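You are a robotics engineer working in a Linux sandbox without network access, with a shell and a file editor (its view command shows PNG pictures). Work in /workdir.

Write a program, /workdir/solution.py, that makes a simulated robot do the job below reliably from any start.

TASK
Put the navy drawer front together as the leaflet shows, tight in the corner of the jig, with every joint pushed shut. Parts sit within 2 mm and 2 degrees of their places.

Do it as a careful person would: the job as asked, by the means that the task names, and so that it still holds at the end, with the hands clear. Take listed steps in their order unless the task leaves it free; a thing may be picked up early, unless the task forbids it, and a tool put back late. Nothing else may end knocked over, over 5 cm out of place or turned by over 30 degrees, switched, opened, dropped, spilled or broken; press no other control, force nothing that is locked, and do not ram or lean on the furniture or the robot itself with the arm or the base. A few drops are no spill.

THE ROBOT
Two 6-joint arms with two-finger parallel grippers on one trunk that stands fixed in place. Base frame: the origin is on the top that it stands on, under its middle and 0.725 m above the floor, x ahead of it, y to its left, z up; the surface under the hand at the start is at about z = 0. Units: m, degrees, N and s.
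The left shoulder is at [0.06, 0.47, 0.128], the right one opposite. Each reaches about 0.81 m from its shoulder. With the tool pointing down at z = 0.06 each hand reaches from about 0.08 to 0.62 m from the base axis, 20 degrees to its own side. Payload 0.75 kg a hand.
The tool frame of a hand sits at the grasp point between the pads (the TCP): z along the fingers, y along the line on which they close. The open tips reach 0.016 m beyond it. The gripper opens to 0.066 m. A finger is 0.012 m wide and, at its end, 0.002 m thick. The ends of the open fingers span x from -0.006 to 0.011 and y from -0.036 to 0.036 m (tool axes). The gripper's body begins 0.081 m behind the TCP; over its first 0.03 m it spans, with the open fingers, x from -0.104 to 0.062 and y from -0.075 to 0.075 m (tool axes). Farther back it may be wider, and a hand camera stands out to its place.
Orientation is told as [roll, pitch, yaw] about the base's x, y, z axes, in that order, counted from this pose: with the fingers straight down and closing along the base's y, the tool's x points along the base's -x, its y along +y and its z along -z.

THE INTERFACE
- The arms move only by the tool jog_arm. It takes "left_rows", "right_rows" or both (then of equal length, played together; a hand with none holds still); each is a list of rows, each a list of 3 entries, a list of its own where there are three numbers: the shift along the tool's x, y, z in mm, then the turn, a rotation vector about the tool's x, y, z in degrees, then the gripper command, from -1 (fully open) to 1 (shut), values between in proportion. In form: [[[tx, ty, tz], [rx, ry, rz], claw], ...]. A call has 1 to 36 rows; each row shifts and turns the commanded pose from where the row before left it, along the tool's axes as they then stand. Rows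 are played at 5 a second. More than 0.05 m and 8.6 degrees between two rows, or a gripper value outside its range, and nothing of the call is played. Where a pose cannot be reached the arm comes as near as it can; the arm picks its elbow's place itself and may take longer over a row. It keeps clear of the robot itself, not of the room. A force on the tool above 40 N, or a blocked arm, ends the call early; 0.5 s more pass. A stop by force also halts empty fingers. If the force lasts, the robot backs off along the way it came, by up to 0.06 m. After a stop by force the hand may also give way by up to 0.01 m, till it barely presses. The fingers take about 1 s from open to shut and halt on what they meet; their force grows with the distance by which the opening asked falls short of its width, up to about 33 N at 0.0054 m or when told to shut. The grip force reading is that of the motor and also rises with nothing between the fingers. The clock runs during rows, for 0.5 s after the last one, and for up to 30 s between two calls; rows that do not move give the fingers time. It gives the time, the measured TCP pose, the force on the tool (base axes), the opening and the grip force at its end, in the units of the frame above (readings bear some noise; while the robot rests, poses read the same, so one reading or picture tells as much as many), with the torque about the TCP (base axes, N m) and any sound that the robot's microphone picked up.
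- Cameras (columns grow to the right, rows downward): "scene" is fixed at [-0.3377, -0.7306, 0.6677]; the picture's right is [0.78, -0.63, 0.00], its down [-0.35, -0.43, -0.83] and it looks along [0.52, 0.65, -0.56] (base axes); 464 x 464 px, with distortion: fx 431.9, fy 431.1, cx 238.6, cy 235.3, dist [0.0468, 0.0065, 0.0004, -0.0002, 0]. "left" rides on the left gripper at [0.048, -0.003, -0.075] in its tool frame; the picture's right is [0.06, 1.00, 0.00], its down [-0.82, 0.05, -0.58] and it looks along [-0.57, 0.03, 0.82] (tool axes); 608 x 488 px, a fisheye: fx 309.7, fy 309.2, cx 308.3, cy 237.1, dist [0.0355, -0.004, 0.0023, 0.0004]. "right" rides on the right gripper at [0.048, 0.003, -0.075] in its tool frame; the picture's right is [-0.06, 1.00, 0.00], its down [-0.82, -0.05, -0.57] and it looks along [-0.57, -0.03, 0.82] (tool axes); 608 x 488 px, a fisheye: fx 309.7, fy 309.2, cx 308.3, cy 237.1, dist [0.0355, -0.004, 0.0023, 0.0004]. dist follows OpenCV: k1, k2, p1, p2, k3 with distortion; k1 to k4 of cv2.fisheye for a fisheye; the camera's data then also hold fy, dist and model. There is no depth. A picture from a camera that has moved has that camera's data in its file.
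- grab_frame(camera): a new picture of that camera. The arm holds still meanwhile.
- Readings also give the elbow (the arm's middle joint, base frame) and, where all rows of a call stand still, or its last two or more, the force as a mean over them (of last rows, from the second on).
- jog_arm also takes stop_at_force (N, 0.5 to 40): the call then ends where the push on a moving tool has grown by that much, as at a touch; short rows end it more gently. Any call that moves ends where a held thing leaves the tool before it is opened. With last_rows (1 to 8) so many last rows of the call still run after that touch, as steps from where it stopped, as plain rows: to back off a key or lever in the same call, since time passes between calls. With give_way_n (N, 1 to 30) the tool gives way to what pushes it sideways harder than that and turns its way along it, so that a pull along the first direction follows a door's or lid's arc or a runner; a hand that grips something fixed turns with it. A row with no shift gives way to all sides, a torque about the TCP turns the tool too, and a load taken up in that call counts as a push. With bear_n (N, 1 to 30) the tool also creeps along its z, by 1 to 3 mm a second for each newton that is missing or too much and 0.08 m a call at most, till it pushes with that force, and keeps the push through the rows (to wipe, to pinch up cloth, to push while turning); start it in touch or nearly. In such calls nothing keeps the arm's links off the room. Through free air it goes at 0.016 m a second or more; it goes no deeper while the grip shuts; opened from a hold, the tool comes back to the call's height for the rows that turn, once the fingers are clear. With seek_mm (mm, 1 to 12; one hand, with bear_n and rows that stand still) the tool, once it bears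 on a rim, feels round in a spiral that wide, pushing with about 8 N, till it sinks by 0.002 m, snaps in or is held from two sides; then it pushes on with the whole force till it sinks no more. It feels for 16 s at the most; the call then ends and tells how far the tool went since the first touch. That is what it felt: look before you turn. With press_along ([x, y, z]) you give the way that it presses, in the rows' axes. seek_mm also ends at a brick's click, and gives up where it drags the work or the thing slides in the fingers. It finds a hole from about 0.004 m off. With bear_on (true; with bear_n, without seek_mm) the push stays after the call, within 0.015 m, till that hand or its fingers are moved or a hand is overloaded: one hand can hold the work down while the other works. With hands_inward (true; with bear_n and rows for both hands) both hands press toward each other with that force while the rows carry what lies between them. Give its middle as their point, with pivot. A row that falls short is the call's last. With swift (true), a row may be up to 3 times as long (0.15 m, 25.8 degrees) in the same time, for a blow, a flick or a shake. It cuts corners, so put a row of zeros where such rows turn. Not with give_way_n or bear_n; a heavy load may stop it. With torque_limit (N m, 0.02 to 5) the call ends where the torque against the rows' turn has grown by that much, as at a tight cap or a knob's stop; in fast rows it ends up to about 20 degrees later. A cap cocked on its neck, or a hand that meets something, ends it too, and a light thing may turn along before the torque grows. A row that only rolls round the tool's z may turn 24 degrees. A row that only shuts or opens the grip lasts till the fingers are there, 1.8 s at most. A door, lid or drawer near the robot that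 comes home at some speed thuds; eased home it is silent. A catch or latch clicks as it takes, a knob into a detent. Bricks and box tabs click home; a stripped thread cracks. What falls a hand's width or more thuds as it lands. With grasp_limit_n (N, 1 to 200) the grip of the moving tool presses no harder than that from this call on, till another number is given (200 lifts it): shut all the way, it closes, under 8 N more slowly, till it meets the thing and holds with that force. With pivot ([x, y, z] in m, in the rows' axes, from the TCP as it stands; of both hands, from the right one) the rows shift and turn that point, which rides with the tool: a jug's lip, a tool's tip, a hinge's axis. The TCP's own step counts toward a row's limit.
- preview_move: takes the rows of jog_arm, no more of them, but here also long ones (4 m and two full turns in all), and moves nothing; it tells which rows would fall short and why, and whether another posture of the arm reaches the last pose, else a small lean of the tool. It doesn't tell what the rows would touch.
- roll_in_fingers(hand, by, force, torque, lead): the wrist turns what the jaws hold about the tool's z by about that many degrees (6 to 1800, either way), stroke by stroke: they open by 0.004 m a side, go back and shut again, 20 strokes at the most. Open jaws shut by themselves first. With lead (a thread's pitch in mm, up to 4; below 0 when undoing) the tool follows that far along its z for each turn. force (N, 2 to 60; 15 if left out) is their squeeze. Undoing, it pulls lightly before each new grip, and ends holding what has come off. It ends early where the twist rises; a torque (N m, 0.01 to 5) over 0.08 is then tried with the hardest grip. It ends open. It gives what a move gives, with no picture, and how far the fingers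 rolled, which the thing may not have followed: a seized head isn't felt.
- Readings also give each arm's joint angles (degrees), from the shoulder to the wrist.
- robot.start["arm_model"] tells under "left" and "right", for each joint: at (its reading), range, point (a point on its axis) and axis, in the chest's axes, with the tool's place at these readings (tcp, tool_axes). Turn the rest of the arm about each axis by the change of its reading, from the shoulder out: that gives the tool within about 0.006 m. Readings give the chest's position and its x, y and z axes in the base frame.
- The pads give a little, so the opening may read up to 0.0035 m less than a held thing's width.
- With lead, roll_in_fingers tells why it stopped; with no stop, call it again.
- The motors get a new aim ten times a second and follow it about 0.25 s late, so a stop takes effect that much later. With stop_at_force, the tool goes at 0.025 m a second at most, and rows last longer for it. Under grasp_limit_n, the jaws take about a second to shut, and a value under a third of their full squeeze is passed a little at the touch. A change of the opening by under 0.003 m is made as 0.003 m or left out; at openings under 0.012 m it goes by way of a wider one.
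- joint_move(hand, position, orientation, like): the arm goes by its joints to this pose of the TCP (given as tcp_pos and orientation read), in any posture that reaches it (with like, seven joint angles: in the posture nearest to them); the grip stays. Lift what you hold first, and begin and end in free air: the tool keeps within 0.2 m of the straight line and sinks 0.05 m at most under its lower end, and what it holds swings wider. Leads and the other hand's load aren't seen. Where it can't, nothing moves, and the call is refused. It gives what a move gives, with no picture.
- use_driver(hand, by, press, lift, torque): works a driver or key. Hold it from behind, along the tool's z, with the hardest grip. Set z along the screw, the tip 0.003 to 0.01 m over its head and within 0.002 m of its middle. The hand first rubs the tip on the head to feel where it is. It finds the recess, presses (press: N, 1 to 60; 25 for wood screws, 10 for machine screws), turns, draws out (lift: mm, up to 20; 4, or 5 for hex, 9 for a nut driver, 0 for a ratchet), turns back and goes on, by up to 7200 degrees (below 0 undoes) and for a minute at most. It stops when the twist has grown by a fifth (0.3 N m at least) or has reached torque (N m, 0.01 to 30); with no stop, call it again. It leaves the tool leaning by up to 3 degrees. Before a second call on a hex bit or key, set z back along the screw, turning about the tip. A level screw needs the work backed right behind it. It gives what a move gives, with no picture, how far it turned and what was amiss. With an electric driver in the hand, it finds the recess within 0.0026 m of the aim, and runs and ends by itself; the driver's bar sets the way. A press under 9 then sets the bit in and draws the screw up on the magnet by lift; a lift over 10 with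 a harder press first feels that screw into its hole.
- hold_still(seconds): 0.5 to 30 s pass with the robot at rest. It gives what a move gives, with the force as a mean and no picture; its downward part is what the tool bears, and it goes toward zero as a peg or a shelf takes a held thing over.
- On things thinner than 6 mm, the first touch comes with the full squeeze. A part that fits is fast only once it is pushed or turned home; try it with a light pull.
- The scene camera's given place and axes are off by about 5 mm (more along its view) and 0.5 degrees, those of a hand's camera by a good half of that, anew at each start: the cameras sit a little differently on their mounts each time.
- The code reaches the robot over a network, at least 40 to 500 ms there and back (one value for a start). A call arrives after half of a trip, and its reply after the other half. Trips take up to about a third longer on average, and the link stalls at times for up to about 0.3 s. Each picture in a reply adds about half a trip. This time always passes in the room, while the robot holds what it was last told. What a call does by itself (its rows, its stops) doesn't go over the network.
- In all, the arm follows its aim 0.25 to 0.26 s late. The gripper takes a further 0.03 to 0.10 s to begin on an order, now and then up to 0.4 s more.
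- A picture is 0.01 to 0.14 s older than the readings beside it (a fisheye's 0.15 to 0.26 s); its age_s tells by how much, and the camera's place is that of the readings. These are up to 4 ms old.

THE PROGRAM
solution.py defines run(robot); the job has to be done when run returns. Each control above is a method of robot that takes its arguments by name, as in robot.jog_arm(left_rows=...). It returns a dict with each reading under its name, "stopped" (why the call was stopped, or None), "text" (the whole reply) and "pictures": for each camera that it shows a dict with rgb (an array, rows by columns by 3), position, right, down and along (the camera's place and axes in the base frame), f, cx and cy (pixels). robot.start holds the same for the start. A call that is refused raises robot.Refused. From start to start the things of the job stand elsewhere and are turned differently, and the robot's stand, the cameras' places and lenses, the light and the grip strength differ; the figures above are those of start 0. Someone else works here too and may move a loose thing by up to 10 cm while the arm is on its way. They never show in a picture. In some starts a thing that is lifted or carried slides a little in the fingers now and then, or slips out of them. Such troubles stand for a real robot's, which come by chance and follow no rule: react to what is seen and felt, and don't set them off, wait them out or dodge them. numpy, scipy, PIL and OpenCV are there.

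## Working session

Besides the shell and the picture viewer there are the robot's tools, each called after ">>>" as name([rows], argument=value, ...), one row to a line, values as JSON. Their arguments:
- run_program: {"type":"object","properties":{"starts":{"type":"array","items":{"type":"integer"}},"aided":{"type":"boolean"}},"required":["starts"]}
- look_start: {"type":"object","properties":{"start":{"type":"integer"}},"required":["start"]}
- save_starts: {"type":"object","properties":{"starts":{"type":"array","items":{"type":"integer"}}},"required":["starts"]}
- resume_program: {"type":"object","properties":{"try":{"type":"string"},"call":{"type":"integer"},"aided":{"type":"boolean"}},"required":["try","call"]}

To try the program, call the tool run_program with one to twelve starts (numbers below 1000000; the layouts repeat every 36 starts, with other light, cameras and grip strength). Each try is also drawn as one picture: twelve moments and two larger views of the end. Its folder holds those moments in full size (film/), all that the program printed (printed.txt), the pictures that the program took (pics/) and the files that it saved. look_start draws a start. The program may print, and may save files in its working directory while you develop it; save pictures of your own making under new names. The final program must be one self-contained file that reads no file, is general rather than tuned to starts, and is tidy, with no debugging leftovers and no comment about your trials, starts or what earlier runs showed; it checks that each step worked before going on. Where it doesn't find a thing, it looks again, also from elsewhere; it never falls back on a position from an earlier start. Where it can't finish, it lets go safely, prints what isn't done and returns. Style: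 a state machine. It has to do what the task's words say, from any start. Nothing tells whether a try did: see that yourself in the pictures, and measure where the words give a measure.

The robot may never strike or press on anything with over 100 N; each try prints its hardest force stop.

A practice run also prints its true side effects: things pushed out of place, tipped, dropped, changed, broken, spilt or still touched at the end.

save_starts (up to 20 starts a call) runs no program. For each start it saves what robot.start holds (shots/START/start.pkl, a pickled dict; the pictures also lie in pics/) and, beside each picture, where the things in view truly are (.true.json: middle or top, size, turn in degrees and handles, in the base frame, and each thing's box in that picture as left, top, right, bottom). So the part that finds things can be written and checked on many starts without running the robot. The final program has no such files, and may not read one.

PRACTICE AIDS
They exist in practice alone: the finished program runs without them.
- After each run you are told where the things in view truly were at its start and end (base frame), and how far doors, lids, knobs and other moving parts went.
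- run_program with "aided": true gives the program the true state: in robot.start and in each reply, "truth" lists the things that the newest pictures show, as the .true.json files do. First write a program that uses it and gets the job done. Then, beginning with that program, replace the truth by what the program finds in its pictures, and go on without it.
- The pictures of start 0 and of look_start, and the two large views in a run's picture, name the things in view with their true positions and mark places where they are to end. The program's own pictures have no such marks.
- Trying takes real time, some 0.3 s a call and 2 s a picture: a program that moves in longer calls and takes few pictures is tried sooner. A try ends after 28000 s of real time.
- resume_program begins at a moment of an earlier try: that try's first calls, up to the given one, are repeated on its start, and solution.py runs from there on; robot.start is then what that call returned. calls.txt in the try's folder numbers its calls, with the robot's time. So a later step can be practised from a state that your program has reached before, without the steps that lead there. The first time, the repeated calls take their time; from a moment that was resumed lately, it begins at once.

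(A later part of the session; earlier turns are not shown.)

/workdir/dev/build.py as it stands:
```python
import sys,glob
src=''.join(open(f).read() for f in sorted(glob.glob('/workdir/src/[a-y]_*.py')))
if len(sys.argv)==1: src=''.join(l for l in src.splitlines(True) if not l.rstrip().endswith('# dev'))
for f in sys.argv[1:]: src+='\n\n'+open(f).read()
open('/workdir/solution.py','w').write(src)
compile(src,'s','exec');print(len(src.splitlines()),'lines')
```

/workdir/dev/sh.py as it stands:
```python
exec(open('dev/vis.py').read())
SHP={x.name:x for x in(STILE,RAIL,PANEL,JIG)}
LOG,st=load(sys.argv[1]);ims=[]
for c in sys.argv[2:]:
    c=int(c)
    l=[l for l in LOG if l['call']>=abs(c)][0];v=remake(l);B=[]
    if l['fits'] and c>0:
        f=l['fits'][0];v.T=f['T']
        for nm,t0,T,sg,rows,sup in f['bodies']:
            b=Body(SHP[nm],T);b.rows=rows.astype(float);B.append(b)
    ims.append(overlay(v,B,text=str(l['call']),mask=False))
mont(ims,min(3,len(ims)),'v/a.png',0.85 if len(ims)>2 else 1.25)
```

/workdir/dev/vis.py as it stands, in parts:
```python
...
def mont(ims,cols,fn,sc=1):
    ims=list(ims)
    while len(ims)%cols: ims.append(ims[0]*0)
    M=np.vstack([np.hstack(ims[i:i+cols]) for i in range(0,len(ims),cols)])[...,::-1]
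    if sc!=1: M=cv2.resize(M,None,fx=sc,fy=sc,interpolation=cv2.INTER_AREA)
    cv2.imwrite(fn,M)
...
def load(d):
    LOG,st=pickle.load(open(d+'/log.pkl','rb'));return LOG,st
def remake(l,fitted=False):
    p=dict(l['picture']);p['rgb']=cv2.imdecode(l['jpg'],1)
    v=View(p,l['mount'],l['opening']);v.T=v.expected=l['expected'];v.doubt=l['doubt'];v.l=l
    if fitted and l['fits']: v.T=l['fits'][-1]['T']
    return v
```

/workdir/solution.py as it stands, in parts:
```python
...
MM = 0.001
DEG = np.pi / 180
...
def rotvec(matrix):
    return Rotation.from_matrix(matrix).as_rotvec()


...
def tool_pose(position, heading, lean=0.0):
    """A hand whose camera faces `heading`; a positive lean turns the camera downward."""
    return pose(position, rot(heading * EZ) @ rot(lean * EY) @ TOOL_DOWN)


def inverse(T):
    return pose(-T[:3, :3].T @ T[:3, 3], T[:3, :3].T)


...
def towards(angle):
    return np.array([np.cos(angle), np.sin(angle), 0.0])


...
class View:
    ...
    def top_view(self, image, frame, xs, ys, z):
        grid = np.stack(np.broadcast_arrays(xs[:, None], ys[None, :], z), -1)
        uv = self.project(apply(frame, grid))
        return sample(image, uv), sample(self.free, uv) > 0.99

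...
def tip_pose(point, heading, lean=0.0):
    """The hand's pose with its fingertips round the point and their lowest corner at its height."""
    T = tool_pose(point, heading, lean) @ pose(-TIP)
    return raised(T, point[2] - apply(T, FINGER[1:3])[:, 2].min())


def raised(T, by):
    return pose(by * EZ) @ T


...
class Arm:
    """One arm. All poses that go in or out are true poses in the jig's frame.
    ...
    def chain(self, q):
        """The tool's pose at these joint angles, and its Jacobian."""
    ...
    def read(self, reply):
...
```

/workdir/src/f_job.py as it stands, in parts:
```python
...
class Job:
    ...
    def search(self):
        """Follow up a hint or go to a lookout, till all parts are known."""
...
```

>>> run_program(starts=[17,18,0,12,24,25,29,30,31,32,34,35], aided=true)

```text
start 17: the program ran to its end; ended at 1254 s after 724 calls; force stops 0; side effects: none; picture: runs/014_start17/film.png
truly, at the start (base frame, m): short stile middle [0.209, -0.469, 0.01], turned -95.0 degrees; short stile middle [0.387, 0.268, 0.01], turned 155.0 degrees; long rail middle [0.454, 0.428, 0.01], turned -20.0 degrees; long rail middle [0.335, -0.264, 0.01], turned -5.0 degrees; center panel middle [0.413, -0.367, 0.006], turned -2.0 degrees; leaflet middle [0.62, -0.062, 0.133], turned -84.0 degrees
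truly, at the end (base frame, m): short stile middle [0.209, -0.469, 0.01], turned -95.0 degrees; short stile middle [0.34, 0.116, 0.022], turned -180.0 degrees; long rail middle [0.386, -0.01, 0.022], turned 90.0 degrees; long rail middle [0.295, -0.01, 0.022], turned -90.0 degrees; center panel middle [0.34, -0.01, 0.018], turned 90.0 degrees
Not done: the right stile is not in the jig

start 18: the program ran to its end; ended at 640 s after 370 calls; force stops 0; side effects: none; picture: runs/014_start18/film.png
truly, at the start (base frame, m): short stile middle [0.448, -0.532, 0.01], turned 57.0 degrees; short stile middle [0.374, 0.207, 0.01], turned 156.0 degrees; long rail middle [0.521, 0.319, 0.01], turned -11.0 degrees; long rail middle [0.397, -0.322, 0.01], turned -2.0 degrees; center panel middle [0.351, -0.406, 0.006], turned 0.0 degrees; leaflet middle [0.616, 0.014, 0.133], turned -95.0 degrees
truly, at the end (base frame, m): short stile middle [0.34, -0.186, 0.022], turned 0.0 degrees; short stile middle [0.34, 0.065, 0.022], turned 180.0 degrees; long rail middle [0.295, -0.06, 0.022], turned -90.0 degrees; long rail middle [0.385, -0.06, 0.022], turned 90.0 degrees; center panel middle [0.34, -0.06, 0.018], turned 90.0 degrees
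The drawer front is together in the corner of the jig.

start 0: the program ran to its end; ended at 454 s after 151 calls; force stops 0; side effects: none; picture: runs/014_start0/film.png
truly, at the start (base frame, m): short stile middle [0.281, -0.433, 0.01], turned -18.0 degrees; short stile middle [0.151, 0.254, 0.01], turned 6.0 degrees; long rail middle [0.37, 0.357, 0.01], turned 4.0 degrees; long rail middle [0.208, -0.205, 0.01], turned 2.0 degrees; center panel middle [0.147, -0.282, 0.006], turned 0.0 degrees; leaflet middle [0.463, -0.041, 0.133], turned -82.0 degrees
truly, at the end (base frame, m): short stile middle [0.281, -0.433, 0.01], turned -18.0 degrees; short stile middle [0.151, 0.254, 0.01], turned 6.0 degrees; long rail middle [0.37, 0.357, 0.01], turned 4.0 degrees; long rail middle [0.208, -0.205, 0.01], turned 2.0 degrees; center panel middle [0.147, -0.282, 0.006], turned 0.0 degrees
Not done: the left stile is not in the jig; the far rail is not in the jig; the panel is not in the jig; the near rail is not in the jig; the right stile is not in the jig

start 12: the program ran to its end; ended at 613 s after 315 calls; force stops 0; side effects: none; picture: runs/014_start12/film.png
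truly, at the start (base frame, m): short stile middle [0.245, -0.485, 0.01], turned 18.0 degrees; short stile middle [0.325, 0.229, 0.01], turned 127.0 degrees; long rail middle [0.533, 0.299, 0.01], turned 29.0 degrees; long rail middle [0.177, -0.288, 0.01], turned 167.0 degrees; center panel middle [0.443, -0.379, 0.006], turned 92.0 degrees; leaflet middle [0.616, -0.083, 0.133], turned -82.0 degrees
truly, at the end (base frame, m): short stile middle [0.34, -0.185, 0.022], turned 0.0 degrees; short stile middle [0.34, 0.066, 0.022], turned -180.0 degrees; long rail middle [0.295, -0.06, 0.022], turned -90.0 degrees; long rail middle [0.385, -0.06, 0.022], turned 90.0 degrees; center panel middle [0.34, -0.059, 0.018], turned 90.0 degrees
The drawer front is together in the corner of the jig.

start 24: the program ran to its end; ended at 598 s after 343 calls; force stops 0; side effects: none; picture: runs/014_start24/film.png
truly, at the start (base frame, m): short stile middle [0.281, -0.426, 0.01], turned 179.0 degrees; short stile middle [0.438, 0.341, 0.01], turned -2.0 degrees; long rail middle [0.337, 0.447, 0.01], turned 5.0 degrees; long rail middle [0.182, -0.16, 0.01], turned 177.0 degrees; center panel middle [0.3, -0.284, 0.006], turned -13.0 degrees; leaflet middle [0.626, 0.073, 0.133], turned -88.0 degrees
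truly, at the end (base frame, m): short stile middle [0.34, -0.036, 0.022], turned 0.0 degrees; short stile middle [0.34, 0.216, 0.022], turned -180.0 degrees; long rail middle [0.385, 0.09, 0.022], turned 90.0 degrees; long rail middle [0.295, 0.09, 0.022], turned -90.0 degrees; center panel middle [0.34, 0.091, 0.018], turned -90.0 degrees
The drawer front is together in the corner of the jig.

start 25: the program ran to its end; ended at 622 s after 356 calls; force stops 0; side effects: none; picture: runs/014_start25/film.png
truly, at the start (base frame, m): short stile middle [0.357, -0.578, 0.01], turned 58.0 degrees; short stile middle [0.382, 0.201, 0.01], turned 165.0 degrees; long rail middle [0.379, 0.336, 0.01], turned -22.0 degrees; long rail middle [0.311, -0.317, 0.01], turned -3.0 degrees; center panel middle [0.354, -0.418, 0.006], turned 0.0 degrees; leaflet middle [0.601, -0.084, 0.133], turned -91.0 degrees
truly, at the end (base frame, m): short stile middle [0.29, -0.185, 0.022], turned 0.0 degrees; short stile middle [0.29, 0.066, 0.022], turned 180.0 degrees; long rail middle [0.335, -0.06, 0.022], turned 90.0 degrees; long rail middle [0.245, -0.06, 0.022], turned -90.0 degrees; center panel middle [0.29, -0.059, 0.018], turned 90.0 degrees
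The drawer front is together in the corner of the jig.

start 29: the program ran to its end; ended at 629 s after 328 calls; force stops 0; side effects: none; picture: runs/014_start29/film.png
truly, at the start (base frame, m): short stile middle [0.228, -0.382, 0.01], turned -160.0 degrees; short stile middle [0.186, 0.361, 0.01], turned -171.0 degrees; long rail middle [0.288, 0.542, 0.01], turned -172.0 degrees; long rail middle [0.085, -0.162, 0.01], turned 168.0 degrees; center panel middle [0.223, -0.269, 0.006], turned -179.0 degrees; leaflet middle [0.504, 0.205, 0.133], turned -95.0 degrees
truly, at the end (base frame, m): short stile middle [0.24, -0.035, 0.022], turned 0.0 degrees; short stile middle [0.24, 0.216, 0.022], turned -180.0 degrees; long rail middle [0.286, 0.09, 0.022], turned 90.0 degrees; long rail middle [0.195, 0.09, 0.022], turned -90.0 degrees; center panel middle [0.241, 0.09, 0.018], turned -90.0 degrees; leaflet middle [0.504, 0.205, 0.133], turned -95.0 degrees
The drawer front is together in the corner of the jig.

start 30: the program ran to its end; ended at 575 s after 307 calls; force stops 0; side effects: none; picture: runs/014_start30/film.png
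truly, at the start (base frame, m): short stile middle [0.235, -0.519, 0.01], turned -122.0 degrees; short stile middle [0.402, 0.235, 0.01], turned -157.0 degrees; long rail middle [0.252, 0.352, 0.01], turned 176.0 degrees; long rail middle [0.336, -0.258, 0.01], turned -4.0 degrees; center panel middle [0.279, -0.367, 0.006], turned -2.0 degrees; leaflet middle [0.629, -0.111, 0.133], turned -86.0 degrees
truly, at the end (base frame, m): short stile middle [0.235, -0.519, 0.01], turned -122.0 degrees; short stile middle [0.34, 0.116, 0.022], turned -180.0 degrees; long rail middle [0.385, -0.01, 0.022], turned 90.0 degrees; long rail middle [0.336, -0.257, 0.01], turned -4.0 degrees; center panel middle [0.29, -0.233, 0.025], turned 51.0 degrees
Not done: the panel is not in the jig; the near rail is not in the jig; the right stile is not in the jig

start 31: the program ran to its end; ended at 806 s after 430 calls; force stops 0; side effects: none; picture: runs/014_start31/film.png
truly, at the start (base frame, m): short stile middle [0.194, -0.403, 0.01], turned -84.0 degrees; short stile middle [0.278, 0.346, 0.01], turned 2.0 degrees; long rail middle [0.249, 0.502, 0.01], turned -41.0 degrees; long rail middle [0.179, -0.109, 0.01], turned -71.0 degrees; center panel middle [0.521, -0.276, 0.006], turned -61.0 degrees; leaflet middle [0.635, 0.067, 0.133], turned -86.0 degrees
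truly, at the end (base frame, m): short stile middle [0.34, -0.035, 0.022], turned 0.0 degrees; short stile middle [0.34, 0.216, 0.022], turned -180.0 degrees; long rail middle [0.386, 0.09, 0.022], turned 90.0 degrees; long rail middle [0.295, 0.09, 0.022], turned -90.0 degrees; center panel middle [0.34, 0.091, 0.018], turned -90.0 degrees
The drawer front is together in the corner of the jig.

start 32: the program ran to its end; ended at 702 s after 372 calls; force stops 0; side effects: none; picture: runs/014_start32/film.png
truly, at the start (base frame, m): short stile middle [0.367, -0.367, 0.01], turned 49.0 degrees; short stile middle [0.307, 0.391, 0.01], turned -137.0 degrees; long rail middle [0.513, 0.44, 0.01], turned 174.0 degrees; long rail middle [0.505, -0.199, 0.01], turned 160.0 degrees; center panel middle [0.176, -0.292, 0.006], turned -79.0 degrees; leaflet middle [0.639, 0.113, 0.133], turned -92.0 degrees
truly, at the end (base frame, m): short stile middle [0.34, -0.036, 0.022], turned 0.0 degrees; short stile middle [0.339, 0.216, 0.022], turned -180.0 degrees; long rail middle [0.385, 0.09, 0.022], turned 90.0 degrees; long rail middle [0.295, 0.09, 0.022], turned -90.0 degrees; center panel middle [0.34, 0.091, 0.018], turned 90.0 degrees
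The drawer front is together in the corner of the jig.

start 34: the program ran to its end; ended at 776 s after 344 calls; force stops 0; side effects: none; picture: runs/014_start34/film.png
truly, at the start (base frame, m): short stile middle [0.139, -0.278, 0.01], turned -66.0 degrees; short stile middle [0.438, 0.365, 0.01], turned 46.0 degrees; long rail middle [0.246, 0.528, 0.01], turned 150.0 degrees; long rail middle [0.372, -0.173, 0.01], turned 0.0 degrees; center panel middle [0.367, -0.251, 0.006], turned 1.0 degrees; leaflet middle [0.637, 0.126, 0.133], turned -87.0 degrees
truly, at the end (base frame, m): short stile middle [0.34, -0.036, 0.022], turned 0.0 degrees; short stile middle [0.34, 0.216, 0.022], turned -180.0 degrees; long rail middle [0.386, 0.09, 0.022], turned 90.0 degrees; long rail middle [0.295, 0.09, 0.022], turned -90.0 degrees; center panel middle [0.341, 0.091, 0.018], turned 90.0 degrees
The drawer front is together in the corner of the jig.

start 35: the program ran to its end; ended at 646 s after 340 calls; force stops 0; side effects: none; picture: runs/014_start35/film.png
truly, at the start (base frame, m): short stile middle [0.344, -0.407, 0.01], turned 145.0 degrees; short stile middle [0.117, 0.152, 0.01], turned 173.0 degrees; long rail middle [0.337, 0.424, 0.01], turned 1.0 degrees; long rail middle [0.333, -0.211, 0.01], turned -5.0 degrees; center panel middle [0.355, -0.298, 0.006], turned 1.0 degrees; leaflet middle [0.602, -0.007, 0.133], turned -97.0 degrees
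truly, at the end (base frame, m): short stile middle [0.34, -0.086, 0.022], turned 0.0 degrees; short stile middle [0.34, 0.166, 0.022], turned 180.0 degrees; long rail middle [0.385, 0.04, 0.022], turned 90.0 degrees; long rail middle [0.295, 0.04, 0.022], turned -90.0 degrees; center panel middle [0.34, 0.041, 0.018], turned -90.0 degrees
The drawer front is together in the corner of the jig.
```

```bash
cd /workdir && echo S0; head -24 runs/014_start0/log.txt | cut -c1-200; echo S17; awk '/^\[/{c++} c>=5' runs/014_start17/log.txt | grep -v '^ ' | tail -n +1 | grep -n -m3 -B12 TROUBLE | cut -c1-200 | tail -50; grep TROUBLE runs/014_start17/log.txt | cut -d' ' -f3- | sort | uniq -c
```

```text
S0
== 0 calibrate
mount 0.97 jig 1.0 194
mount 0.97 jig 1.0 197
leaflet [ 109.  -250.2    0.     9. ] base [264.  188.9   0.    0.2]
== 26 search
hint [153.  249.8   0.    8.2]
== 28 search
hint [ 216.8 -202.4    0.     0.2]
== 31 search
== 31 choose
[('rail', array([ 213.7, -206.3,   -0. ,    2.4])), ('panel', array([ 152.7, -284.5,   -0. ,    0.1])), ('rail', array([374.9, 356.5,   0. ,   3.8])), ('stile', array([155. , 252.7,   0. ,   5.9])), (
== 32 inspect
TROUBLE 34 the part is not where it was
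== 34 recover
== 36 search
hint [155.  252.7   0.    5.9]
== 38 search
== 38 choose
[('rail', array([375. , 356.3,   0. ,   3.8])), ('stile', array([154.7, 252.8,   0. ,   5.9])), ('rail', array([ 213.7, -206.3,   -0. ,    2.4])), ('panel', array([ 152.7, -284.5,   -0. ,    0.1])), (
== 38 inspect
TROUBLE 40 the part is not where it was
== 40 recover
== 42 search
hint [154.7 252.8   0.    5.9]
S17
69-== 349 choose
70-[('stile', array([ 220.3, -468.3,    0. ,   85.9]))]
71-== 349 inspect
72-bands -1.0 0.03420748
73-== 351 choose
74-[('stile', array([ 223. , -468.9,   -0. ,   86. ]))]
75-== 351 grasp
76-hold True 1.9 [ 3.7  0.  21.8 -0. ] 0.0
77-hover [ 0.6 -0.  56.7]
78-down [ 0.3 -0.3 56.2] [1.2 1.1 2.2]
79-down [-0.2 -0.8 55.3] [ 1.6 -0.2  1.6]
80-down [-0.2  0.2 56.7] [0.8 0.2 2.1]
81:TROUBLE 363 the fingers did not get down beside the part
--
87-[('stile', array([ 221.1, -468.9,    0. ,   86.1]))]
88-== 367 inspect
89-bands -1.0 0.041477334
90-bands -1.0 0.030357033
91-== 371 choose
92-[('stile', array([ 222.8, -468.5,   -0. ,   86. ]))]
93-== 371 grasp
94-hold True 1.9 [ 3.7  0.  21.8 -0. ] 0.0
95-hover [-0.4  0.1 55. ]
96-down [-0.4  0.3 54.8] [ 0.6 -0.3  2.2]
97-down [-0.1  1.  57.6] [ 1.4 -0.5  3.1]
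98-down [-0.6  1.7 60. ] [0.3 0.7 2.6]
99:TROUBLE 383 the fingers did not get down beside the part
--
104-== 387 choose
105-[('stile', array([ 221.4, -468.7,    0. ,   86.1]))]
106-== 387 inspect
107-bands -1.0 0.02951444
108-== 389 choose
109-[('stile', array([ 222.9, -468.5,   -0. ,   86. ]))]
110-== 389 grasp
111-hold True 1.9 [ 3.7  0.  21.8 -0. ] 0.0
112-hover [ 0.4  0.8 56.5]
113-down [ 0.4  1.  56.3] [0.7 0.8 2.1]
114-down [ 0.4 -0.1 57.3] [0.7 0.2 2.4]
115-down [ 0.5  0.9 57.1] [ 0.2 -0.1  2.6]
116:TROUBLE 401 the fingers did not get down beside the part
     20 the fingers did not get down beside the part
```

```bash
cd /workdir && grep TROUBLE runs/014_start30/log.txt | cut -c1-150; grep -m1 -B14 -A60 TROUBLE runs/014_start30/log.txt | cut -c1-200; for s in 18 12 24 25 29 31 32 34 35; do echo $s; grep -E 'TROUBLE|handy|STOP' runs/014_start$s/log.txt | cut -c1-140; done
```

```text
TROUBLE 107 stopped in row 8 (left hand): the held thing left the tool; the commanded pose is now the measured one
TROUBLE 193 stopped in row 11 (right hand): the held thing left the tool; the commanded pose is now the measured one
TROUBLE 202 the part is not where it was
TROUBLE 208 the part is not where it was
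TROUBLE 214 the part is not where it was
TROUBLE 220 the part is not where it was
TROUBLE 226 the part is not where it was
TROUBLE 232 the part is not where it was
TROUBLE 238 the part is not where it was
TROUBLE 244 the part is not where it was
TROUBLE 250 the part is not where it was
TROUBLE 256 the part is not where it was
TROUBLE 262 the part is not where it was
TROUBLE 268 the part is not where it was
TROUBLE 274 the part is not where it was
TROUBLE 280 the part is not where it was
TROUBLE 286 the part is not where it was
TROUBLE 292 the part is not where it was
TROUBLE 298 the part is not where it was
TROUBLE 304 the part is not where it was
== 93 choose
[('rail', array([ 344.7, -253.9,    0. ,  176.9])), ('stile', array([ 246.3, -516.8,   -0. ,   58.8])), ('rail', array([254.3, 353.3,  -0. , 176.4])), ('panel', array([ 288.2, -365.3,   -0. ,   -1.5])
== 93 inspect
bands 1.0 0.1297197
== 95 choose
[('rail', array([ 344.7, -253.9,    0. ,  176.9])), ('stile', array([ 246.3, -516.8,   -0. ,   58.8])), ('rail', array([252.2, 353.5,  -0. , 176.5])), ('panel', array([ 288.2, -365.3,   -0. ,   -1.5])
== 95 grasp
hold True 1.1 [ -0.5   0.   23.  180. ] -10.0
hover [ 0.1 -0.3 22.6]
down [-0.6  0.4  0.9] [2.3 0.5 1.9]
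grip 48.300000000000004 33.0 [ 0.2 -0.8  7.1]
== 104 carry
load True 1.0 [ 1.   0.2 -0.1  0.1  0.  -0.1] 48.300000000000004
  STOP 107 stopped in row 8 (left hand): the held thing left the tool; the commanded pose is now the measured one
TROUBLE 107 stopped in row 8 (left hand): the held thing left the tool; the commanded pose is now the measured one
== 107 recover
== 110 search
hint [295.9 217.7   0.  139.9]
== 112 search
hint [278.3 287.7   0.  152.7]
== 114 search
== 114 choose
[('rail', array([275.1, 287. ,   0. , 153. ])), ('rail', array([ 344.7, -253.9,    0. ,  176.9])), ('stile', array([ 246.3, -516.8,   -0. ,   58.8])), ('panel', array([ 288.2, -365.3,   -0. ,   -1.5])
== 114 inspect
bands 1.0 0.16102943
== 116 choose
[('rail', array([275.4, 286.7,  -0. , 153. ])), ('rail', array([ 344.7, -253.9,    0. ,  176.9])), ('stile', array([ 246.3, -516.8,   -0. ,   58.8])), ('panel', array([ 288.2, -365.3,   -0. ,   -1.5])
== 116 grasp
hold True 1.1 [ -0.5   0.   23.  180. ] -10.0
hover [-0.6 -0.  23.8]
down [-0.8  0.7 -0. ] [ 1.2 -0.1  3.2]
grip 48.300000000000004 32.6 [ 0.4 -0.1  7.3]
== 125 carry
load True 1.0 [ 0.9  0.1 -0.  -0.2 -0.1 -0.1] 48.300000000000004
load True 1.0 [ 0.3 -0.1  4.1  0.2 -0.1  0.1] 48.300000000000004
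== 129 set_down
load True 0.99 [-0.2 -0.  -0.2 -0.2  0.1  0. ] 48.300000000000004
load True 1.0 [-1.  -0.1 -0.2 -0.3  0.5 -0.1] 48.300000000000004
landed [ 0.8  1.5  1.   0.3 -0.1  0. ] [ 3.  -4.8  8. ]
== 135 check
  137 l jig 1 1.0 | 1 1.00 [-0.1  0.  -0.1] | 1 1.00 [-12.8 -14.9  -0.1]
   measured [array([1, 1]), array([1, 1])]
== 137 push
shove left part 1 axis 0 force 8 [ -74.5 -165.    35.1   -0. ] to go [13.  12.7]
  139 l jig 1 0.99 | 1 0.98 [-0.1 -0.  -0.1] | 1 0.97 [-12.8 -14.9  -0.1]
 before [-0.3  0.1 -0.2] [-3.8  8.6 -0.4]
 slid [-1.6 -0.4 -0.5] [-6.4  8.6 -0.6]
 press 8 [-1.2 -0.5 -0.4] [-0.1  0.1 -0.2] [-7.8 -3.4  2.2]
 eased [-1.7  0.1 -3.2] [ 3.1 -6.4  1.4]
 back [-4.7  2.2 -4.6] [  6.1 -10.8   0.2]
== 150 check
  153 l jig 1 0.98 | 1 1.00 [-0.1 -0.  -0.1] | 1 1.00 [  0.1 -15.1  -0. ]
   measured [array([1, 0]), array([1, 1])]
== 153 push
shove right part 1 axis 1 force 8 [ -20.3 -287.1   35.1   90. ] to go [15.  15.1]
  156 r jig 1 0.98 | 1 1.00 [-0.1 -0.  -0.1] | 1 0.97 [  0.  -15.1  -0. ]
 before [-0.5 -0.4 -0.5] [1.3 1.2 1.9]
 slid [ 2.7 -5.9 -0.6] [-6.1 -9.8  1.4]
 press 8 [ 3.  -3.7 -0.9] [ 0.  -0.1 -0.4] [ 6.5 -1.9  0. ]
 eased [ 3.1 -3.3 -0.7] [1.  1.6 1.8]
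 back [  2.3 -12.   -2.4] [ 5.4  6.7 -0.1]
== 163 check
  165 r jig 1 0.95 | 1 0.98 [-0.   0.7 -0. ] | 1 1.00 [ 0.1 -3.5  0. ]
   measured [array([1, 1]), array([1, 1])]
== 165 push
shove right part 1 axis 1 force 34 [ -20.3 -275.6   35.1   90. ] to go [3.6 3.5]
  167 r jig 1 0.93 | 1 1.00 [-0. -0. -0.] | 1 1.00 [ 0.  -3.5  0. ]
 before [ 0.7  0.9 -0.7] [0.5 1.  1.6]
 slid [ 0.8 -3.7 -0.1] [-5.9 -8.6  1.5]
 press 8 [ 0.7 -3.5 -0.3] [-0.3  0.2 -0.1] [ 2.6 -5.3 -0.3]
 press 14 [ 0.7 -1.6 -0.1] [ 0.1  0.  -0. ] [ 2.1 -9.3 -1.5]
 press 21 [-0.  -0.1  0.4] [ 0.2 -0.1  0.1] [  1.8 -17.7  -1.4]
 press 28 [ 0.3 -0.3  0.6] [ 0.2 -0.1 -0.3] [ -0.7 -26.7  -1.3]
 press 34 [ 0.4 -0.4  0.7] [ 0.2 -0.1 -0.3] [ -1.2 -29.4  -0.5]
 eased [0.1 0.6 1.1] [0.3 0.9 0.7]
18
handy 0.3350356677533439 [160. -80.   0.  90.]
12
TROUBLE 32 the part is not where it was
24
25
29
  STOP 146 stopped in row 16 (right hand): the held thing left the tool; the commanded pose is now the measured one
TROUBLE 146 stopped in row 16 (right hand): the held thing left the tool; the commanded pose is now the measured one
31
TROUBLE 291 the fingers did not get down beside the part
TROUBLE 313 the fingers did not get down beside the part
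handy 1.6943708420328945 [ 360. -160.    0.    0.]
  STOP 357 stopped in row 26 (right hand): the held thing left the tool; the commanded pose is now the measured one
TROUBLE 357 stopped in row 26 (right hand): the held thing left the tool; the commanded pose is now the measured one
32
TROUBLE 37 the part is not where it was
34
35
TROUBLE 44 the part is not where it was
```

```bash
cd /workdir && export OMP_NUM_THREADS=1; python3 dev/sh.py runs/014_start0 28 34 -34 && cp v/a.png v/b.png; python3 dev/sh.py runs/014_start30 197 202 -202 && cp v/a.png v/c.png; python3 dev/sh.py runs/014_start17 353 357 363; python3 -c "
import cv2,numpy as np
cv2.imwrite('v/a.png',np.vstack([cv2.imread(f'v/{x}.png') for x in 'bca']))"; grep -A12 'TROUBLE 193' runs/014_start30/log.txt | cut -c1-250; grep -B10 'TROUBLE 291' runs/014_start31/log.txt | cut -c1-200; sed -n 352,364p runs/014_start17/calls.txt | cut -c1-200
```

```text
TROUBLE 193 stopped in row 11 (right hand): the held thing left the tool; the commanded pose is now the measured one
== 193 recover
== 196 search
hint [ 305.  -172.4    0.    56.2]
== 198 search
hint [ 384.6 -258.5    0.   176.7]
== 200 search
== 200 choose
[('panel', array([ 299.3, -228.4,   24. ,   52.1])), ('rail', array([ 344.7, -253.9,    0. ,  176.9])), ('stile', array([ 246.3, -516.8,   -0. ,   58.8]))]
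== 200 grasp
hold True 0.0 [ 3.7  0.  19.8 -0. ] 0.0
TROUBLE 202 the part is not where it was
== 202 recover
== 279 choose
[('stile', array([ 201.7, -401.5,   -0. ,   96.4]))]
== 279 grasp
hold True 6.2 [29.6  0.  19.7 -0. ] -20.0
  TEXT 284 ["right hand out of reach, approached as far as the arm can: row 2 (row 2: the arm would meet the robot's body; short by 0.006 m and 0.0 degrees)"]
hover [-0.4 -1.  35.3]
  TEXT 286 ["right hand out of reach, approached as far as the arm can: row 1 (row 1: the arm would meet the robot's body; short by 0.005 m and 0.0 degrees)"]
down [-0.6 -0.8 35.1] [1.4 0.1 1.8]
down [-0.4 -0.9 35.4] [1.1 0.7 2.2]
down [ 0.6 -1.9 34.3] [0.5 0.4 3.2]
TROUBLE 291 the fingers did not get down beside the part
352 642.3 s jog_arm
353 642.5 s grab_frame
354 643.8 s jog_arm
355 643.9 s grab_frame
356 645.1 s jog_arm
357 645.2 s grab_frame
358 646.4 s jog_arm
359 646.6 s grab_frame
360 650.0 s jog_arm
361 650.2 s grab_frame
362 653.6 s jog_arm
363 653.8 s grab_frame
364 656.0 s jog_arm
```

View /workdir/v/a.png

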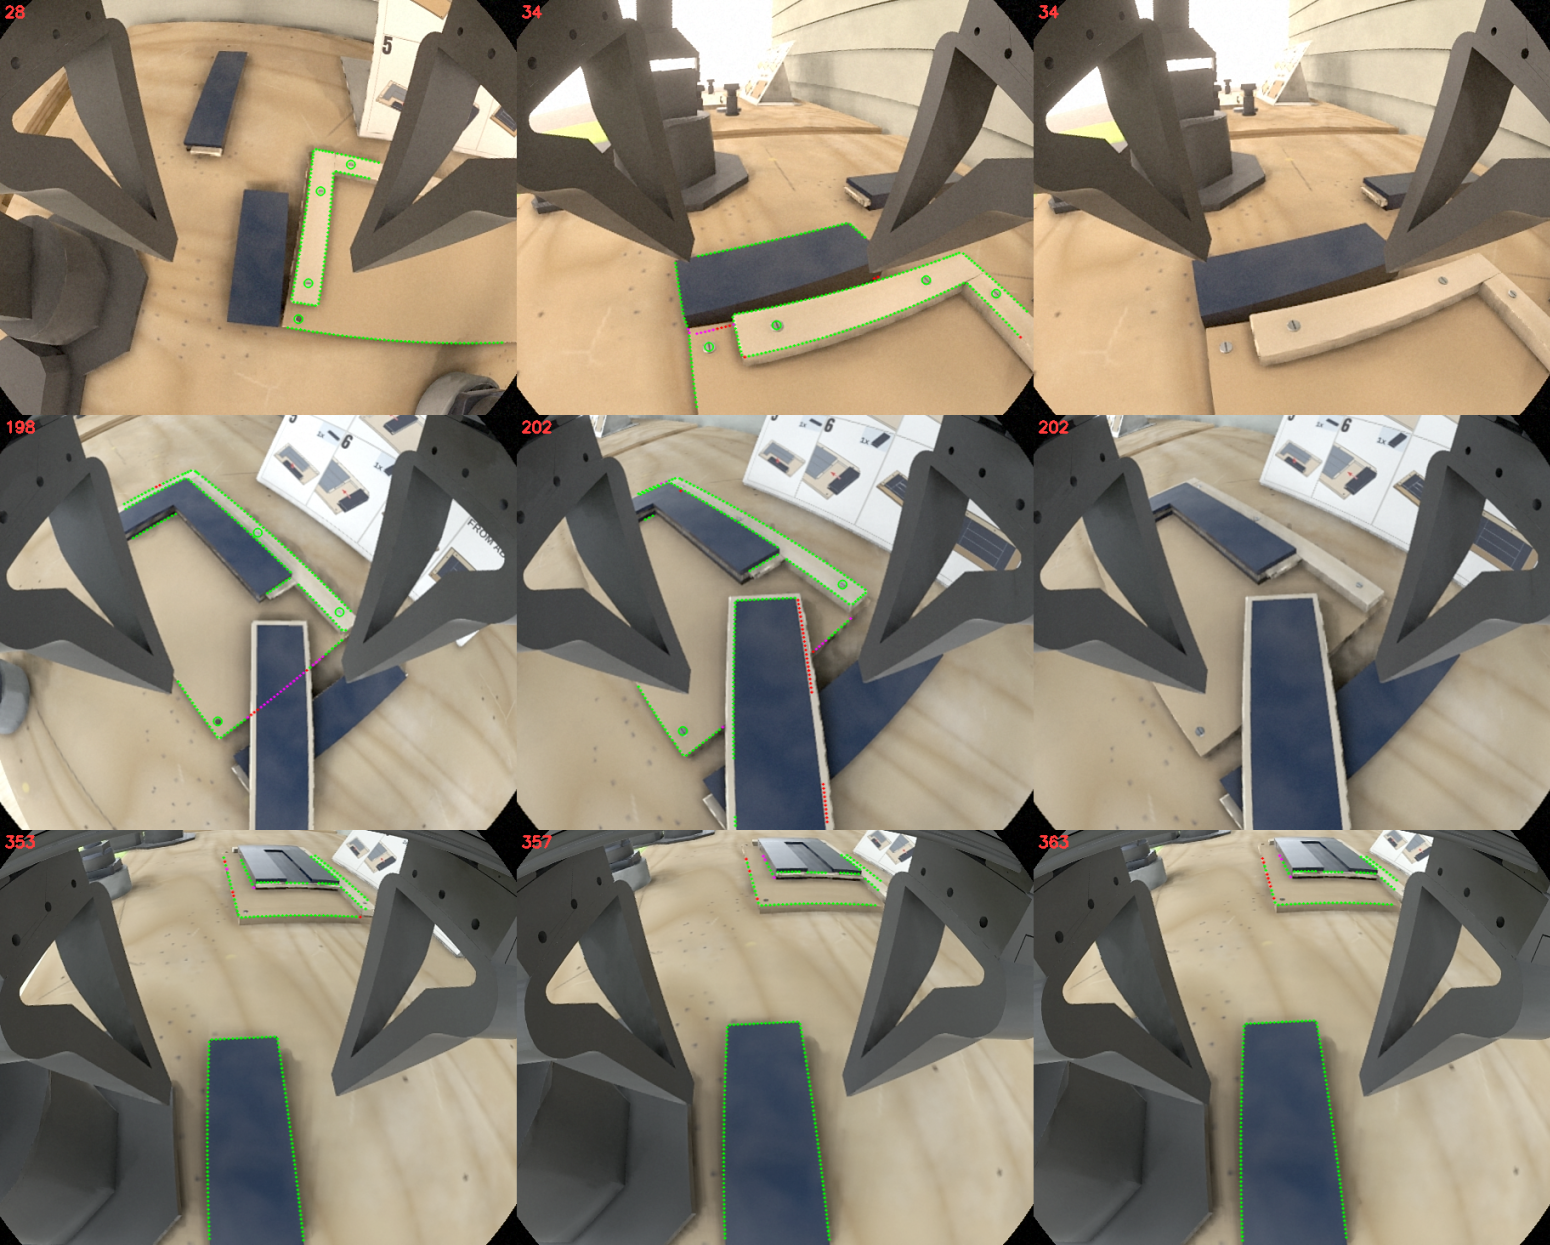

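```bash
cd /workdir && grep TEXT runs/014_start*/log.txt runs/013_start*/log.txt | grep -v 'left the tool' | sed 's/TEXT [0-9]*//; s/short by.*//; s/row [0-9]*//g' | sort | uniq -c | sort -rn | cut -c1-220 | head; grep -m4 TEXT runs/014_start17/log.txt | cut -c1-300
cat > dev/p4.py <<'E'
exec(open('dev/vis.py').read())
LOG,st=load('runs/014_start0');ims=[]
for c in (28,34):
    v=remake([l for l in LOG if l['call']>=c][0]);v.T=v.l['fits'][0]['T']
    xs,ys=np.arange(-0.2,0.05,0.0003),np.arange(-0.03,0.11,0.0003)
    top=v.top_view(v.rgb,np.eye(4),xs[::-1],ys[::-1],0.0116)[0].copy()
    for y in (0,0.026,0.030,0.035): top[::6,int((0.11-y)/0.0003)]=(255,0,0)
    for x in (-.175,0.026): top[int((0.05-x)/0.0003),::6]=(255,0,0)
    ims.append(top)
for c in (12,14):
    v=remake([l for l in LOG if l['call']>=c][0]);v.T=v.l['fits'][0]['T']
    xs,ys=np.arange(-0.2,0.05,0.0003),np.arange(-0.03,0.11,0.0003)-0.36
    top=v.top_view(v.rgb,np.eye(4),xs[::-1],ys[::-1],0.0116)[0].copy()
    for y in (-.345,): top[::6,int((0.11-.36-y)/0.0003)]=(255,0,0)
    for x in (-.175,0.026): top[int((0.05-x)/0.0003),::6]=(255,0,0)
    ims.append(top[:,:ims[0].shape[1]])
mont(ims[:3],3,'v/a.png')
E
OMP_NUM_THREADS=1 python3 dev/p4.py
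cp solution.py /tmp/sol_dev.py; cat > dev/pv.py <<'E'
def run(robot):
    import pickle
    arm=Arm(robot,'right');T0=arm.chain(arm.q)[0];out=[]
    def row(a,b):
        s=inverse(a)@b;return [(s[:3,3]/MM).tolist(),(rotvec(s[:3,:3])/DEG).tolist(),-1]
    first=True
    for az in (0,45):
      for head in (0,45,90,135,160,-45,-90):
        for lean in (-30,-15,0,15,30):
          Ts=[tip_pose(np.array([0.06,-0.47,0.003])+r*towards(az*DEG),(az+head)*DEG,lean*DEG) for r in np.arange(0.28,0.095,-0.01)]
          P=[T0,tool_pose(Ts[0][:3,3]+(0,0,0.08),az*DEG),raised(Ts[0],0.08)]+Ts
          try: r=robot.preview_move(right_rows=[row(a,b) for a,b in zip(P,P[1:])])
          except robot.Refused as e: r={'text':'REF '+str(e)}
          out.append((az,head,lean,{k:v for k,v in r.items() if k!='pictures'}))
    pickle.dump(out,open('pv.pkl','wb'))
E
python3 dev/build.py dev/pv.py
```

```text
     62 runs/014_start17/log.txt:   ["right hand out of reach, approached as far as the arm can:  (: the arm would meet the robot's body; 
      5 runs/014_start31/log.txt:   ["right hand out of reach, approached as far as the arm can:  (: the arm would meet the robot's body; 
  TEXT 354 ["right hand out of reach, approached as far as the arm can: row 2 (row 2: the arm would meet the robot's body; short by 0.011 m and 0.0 degrees)"]
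  TEXT 356 ["right hand out of reach, approached as far as the arm can: row 1 (row 1: the arm would meet the robot's body; short by 0.004 m and 0.0 degrees)"]
  TEXT 358 ["right hand out of reach, approached as far as the arm can: row 1 (row 1: the arm would meet the robot's body; short by 0.005 m and 0.0 degrees)"]
  TEXT 374 ["right hand out of reach, approached as far as the arm can: row 1 (row 1: the arm would meet the robot's body; short by 0.003 m and 0.0 degrees)"]
1628 linesTraceback (most recent call last):
  File "/workdir/dev/p4.py", line 11, in <module>
    v=remake([l for l in LOG if l['call']>=c][0]);v.T=v.l['fits'][0]['T']
                                                      ~~~~~~~~~~~^^^
IndexError: list index out of range
```

View /workdir/v/a.png

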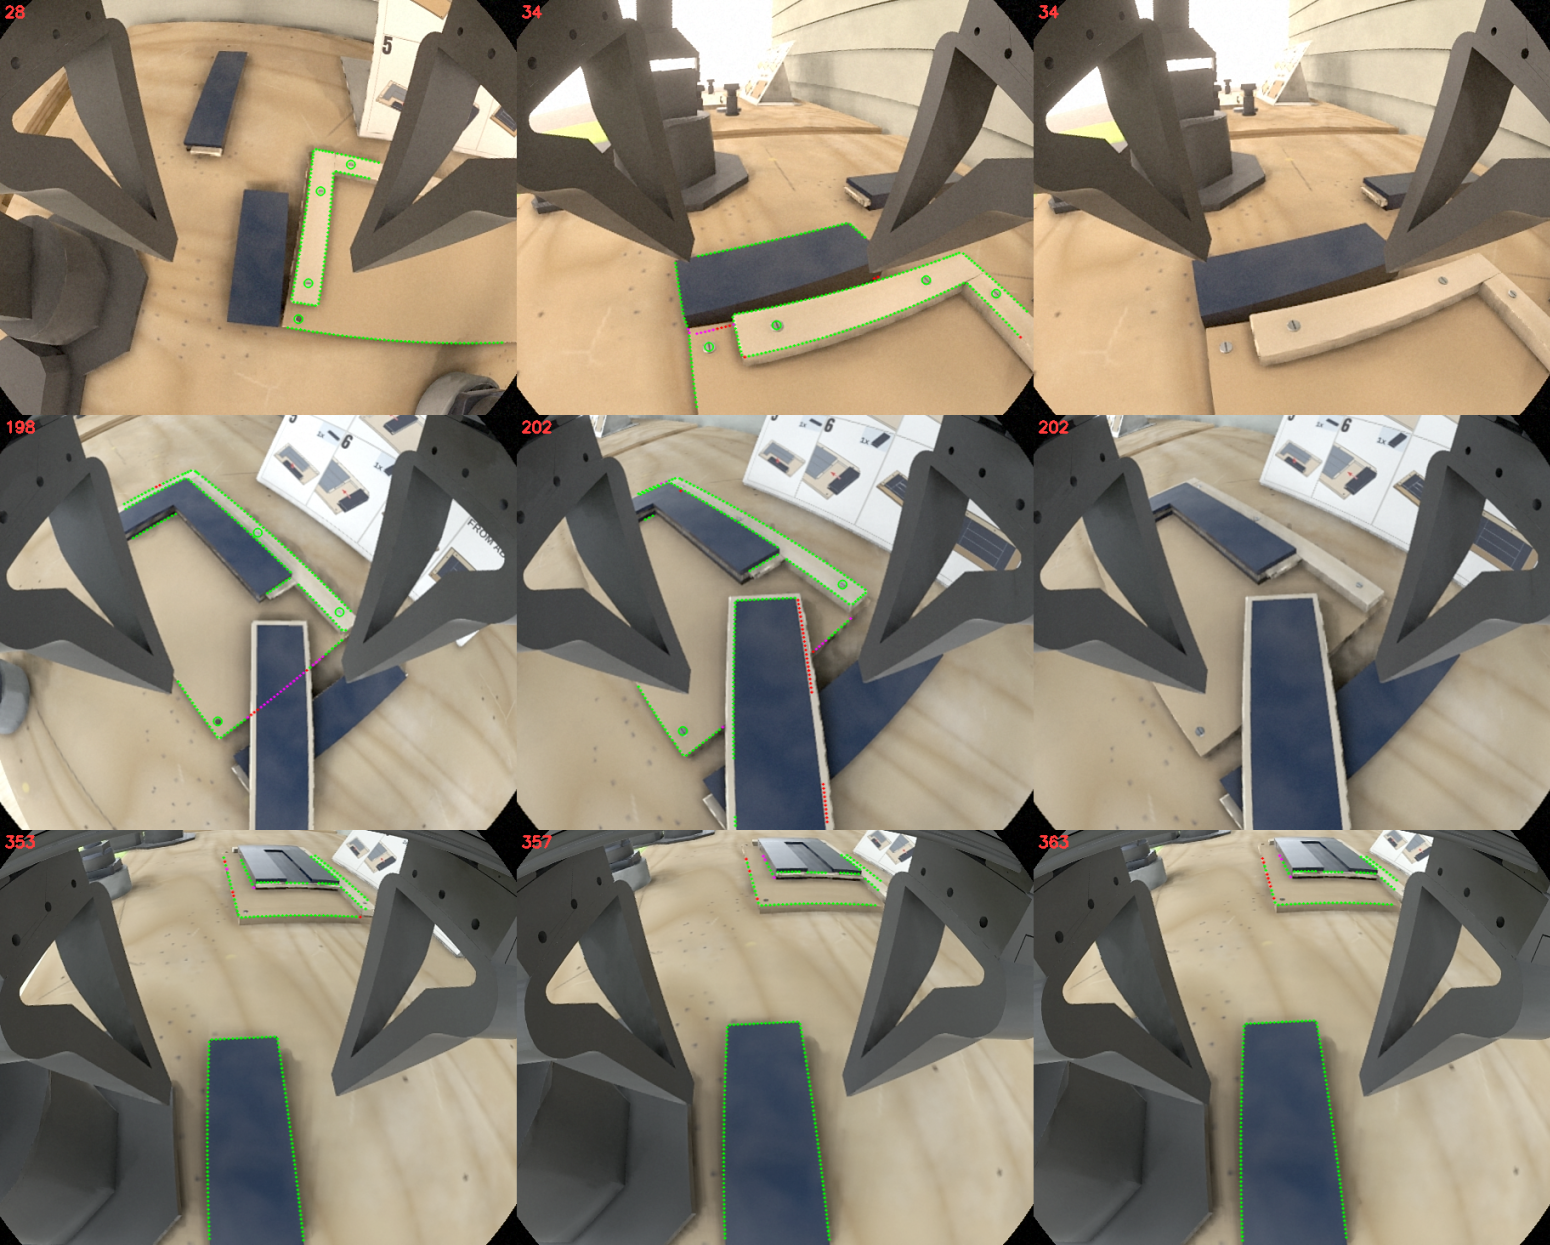

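>>> run_program(starts=[17], aided=true)

```text
start 17: the program ran to its end; ended at 13 s after 70 calls; force stops 0; side effects: none; picture: runs/015_start17/film.png
truly, at the start (base frame, m): short stile middle [0.209, -0.469, 0.01], turned -95.0 degrees; short stile middle [0.387, 0.268, 0.01], turned 155.0 degrees; long rail middle [0.454, 0.428, 0.01], turned -20.0 degrees; long rail middle [0.335, -0.264, 0.01], turned -5.0 degrees; center panel middle [0.413, -0.367, 0.006], turned -2.0 degrees; leaflet middle [0.62, -0.062, 0.133], turned -84.0 degrees
truly, at the end (base frame, m): short stile middle [0.209, -0.469, 0.01], turned -95.0 degrees; short stile middle [0.387, 0.268, 0.01], turned 155.0 degrees; long rail middle [0.454, 0.428, 0.01], turned -20.0 degrees; long rail middle [0.335, -0.264, 0.01], turned -5.0 degrees; center panel middle [0.413, -0.367, 0.006], turned -2.0 degrees; leaflet middle [0.62, -0.062, 0.133], turned -84.0 degrees
```

```bash
cd /workdir && python3 dev/build.py dev/hook.py; sed -i 's/for c in (12,14):/for c in (8,):/' dev/p4.py; OMP_NUM_THREADS=1 python3 dev/p4.py; python3 - <<'E'
import pickle
o=pickle.load(open('runs/015_start17/pv.pkl','rb'))
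print(o[2][3]);print(o[12][3]['text'][:900])
E
```

```text
1649 lines
{'stopped': None, 'text': "right hand would fall short: row 19, 20, 21 (row 19: the arm would meet the robot's body; short by 0.013 m and 0.0 degrees; no clear posture reaches the last pose from here)", 'right hand would fall short': "row 19, 20, 21 (row 19: the arm would meet the robot's body; short by 0.013 m and 0.0 degrees; no clear posture reaches the last pose from here)", 'truth': [{'name': 'short stile', 'centre': [0.209, -0.469, 0.01], 'size': [0.14, 0.049, 0.019], 'yaw': -95.0, 'tilt': 0, 'foot_top_z': [0.0, 0.019]}, {'name': 'short stile', 'centre': [0.387, 0.268, 0.01], 'size': [0.14, 0.049, 0.019], 'yaw': 155.0, 'tilt': 0, 'foot_top_z': [0.0, 0.019]}, {'name': 'long rail', 'centre': [0.454, 0.428, 0.01], 'size': [0.219, 0.049, 0.019], 'yaw': -20.0, 'tilt': 0, 'foot_top_z': [0.0, 0.019]}, {'name': 'long rail', 'centre': [0.335, -0.264, 0.01], 'size': [0.219, 0.049, 0.019], 'yaw': -5.0, 'tilt': 0, 'foot_top_z': [0.0, 0.019]}, {'name': 'center panel', 'centre': [0.413, -0.367, 0.006], 'size': [0.219, 0.059, 0.012], 'yaw': -2.0, 'tilt': 0, 'foot_top_z': [0.0, 0.013]}, {'name': 'leaflet', 'centre': [0.62, -0.062, 0.133], 'size': [0.42, 0.193, 0.265], 'yaw': -84.0, 'tilt': 0, 'foot_top_z': [0.0, 0.265]}]}
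right hand would fall short: row 15, 16, 17, 18, 19, 20, 21 (row 15: the arm would meet the robot's body; short by 0.01 m and 0.0 degrees; no clear posture reaches the last pose from here)
```

View /workdir/v/a.png

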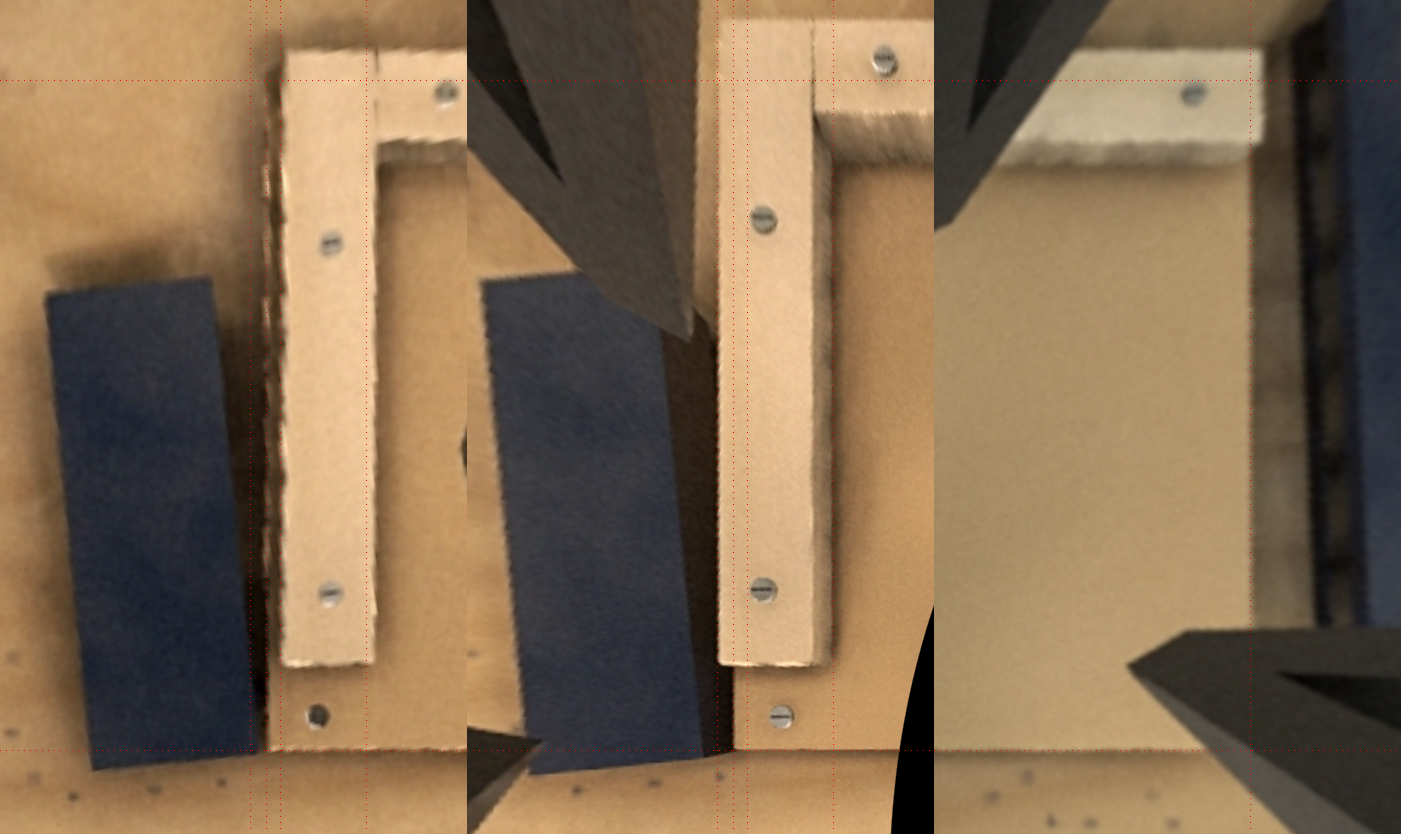

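```bash
cd /workdir; python3 - <<'E'
import pickle,re
o=pickle.load(open('runs/015_start17/pv.pkl','rb'))
T={}
for az,h,l,r in o:
    t=r['text'];m=re.search(r'fall short: row (\d+)',t)
    why=re.search(r'\(row \d+: ([^;]*)',t)
    T.setdefault((az,h),[]).append(f"{280-10*(int(m[1])-3):4d}{'' if 'body' in why[1] else '*'}" if m else ' ok ' if 'REF' not in t else 'REF')
print('first radius that falls short, lean -30..30')
for k,v in T.items(): print(k,*v)
print({re.search(r'\(row \d+: ([^;]*)',r['text'])[1] for *_,r in o if 'short' in r['text']},[r['text'] for *_,r in o if 'fall short' not in r['text']][:1])
E
```

```text
first radius that falls short, lean -30..30
(0, 0)  200  180  120  110  100
(0, 45)  190  170  160  140  130
(0, 90)  170  160  160  160  170
(0, 135)  140  150  170  180  200
(0, 160)  120  130  150  200  260
(0, -45)  190  170  160  150  130
(0, -90)  170  160  160  170  170
(45, 0)  210  180  120  110  100
(45, 45)  200  170  160  130  120
(45, 90)  170  170  170  170  160
(45, 135)  130  150  170  180  210
(45, 160)  110  130  150  210  250
(45, -45)  200  180  160  150  130
(45, -90)  160  170  170  170  170
{"the arm would meet the robot's body"} []
```

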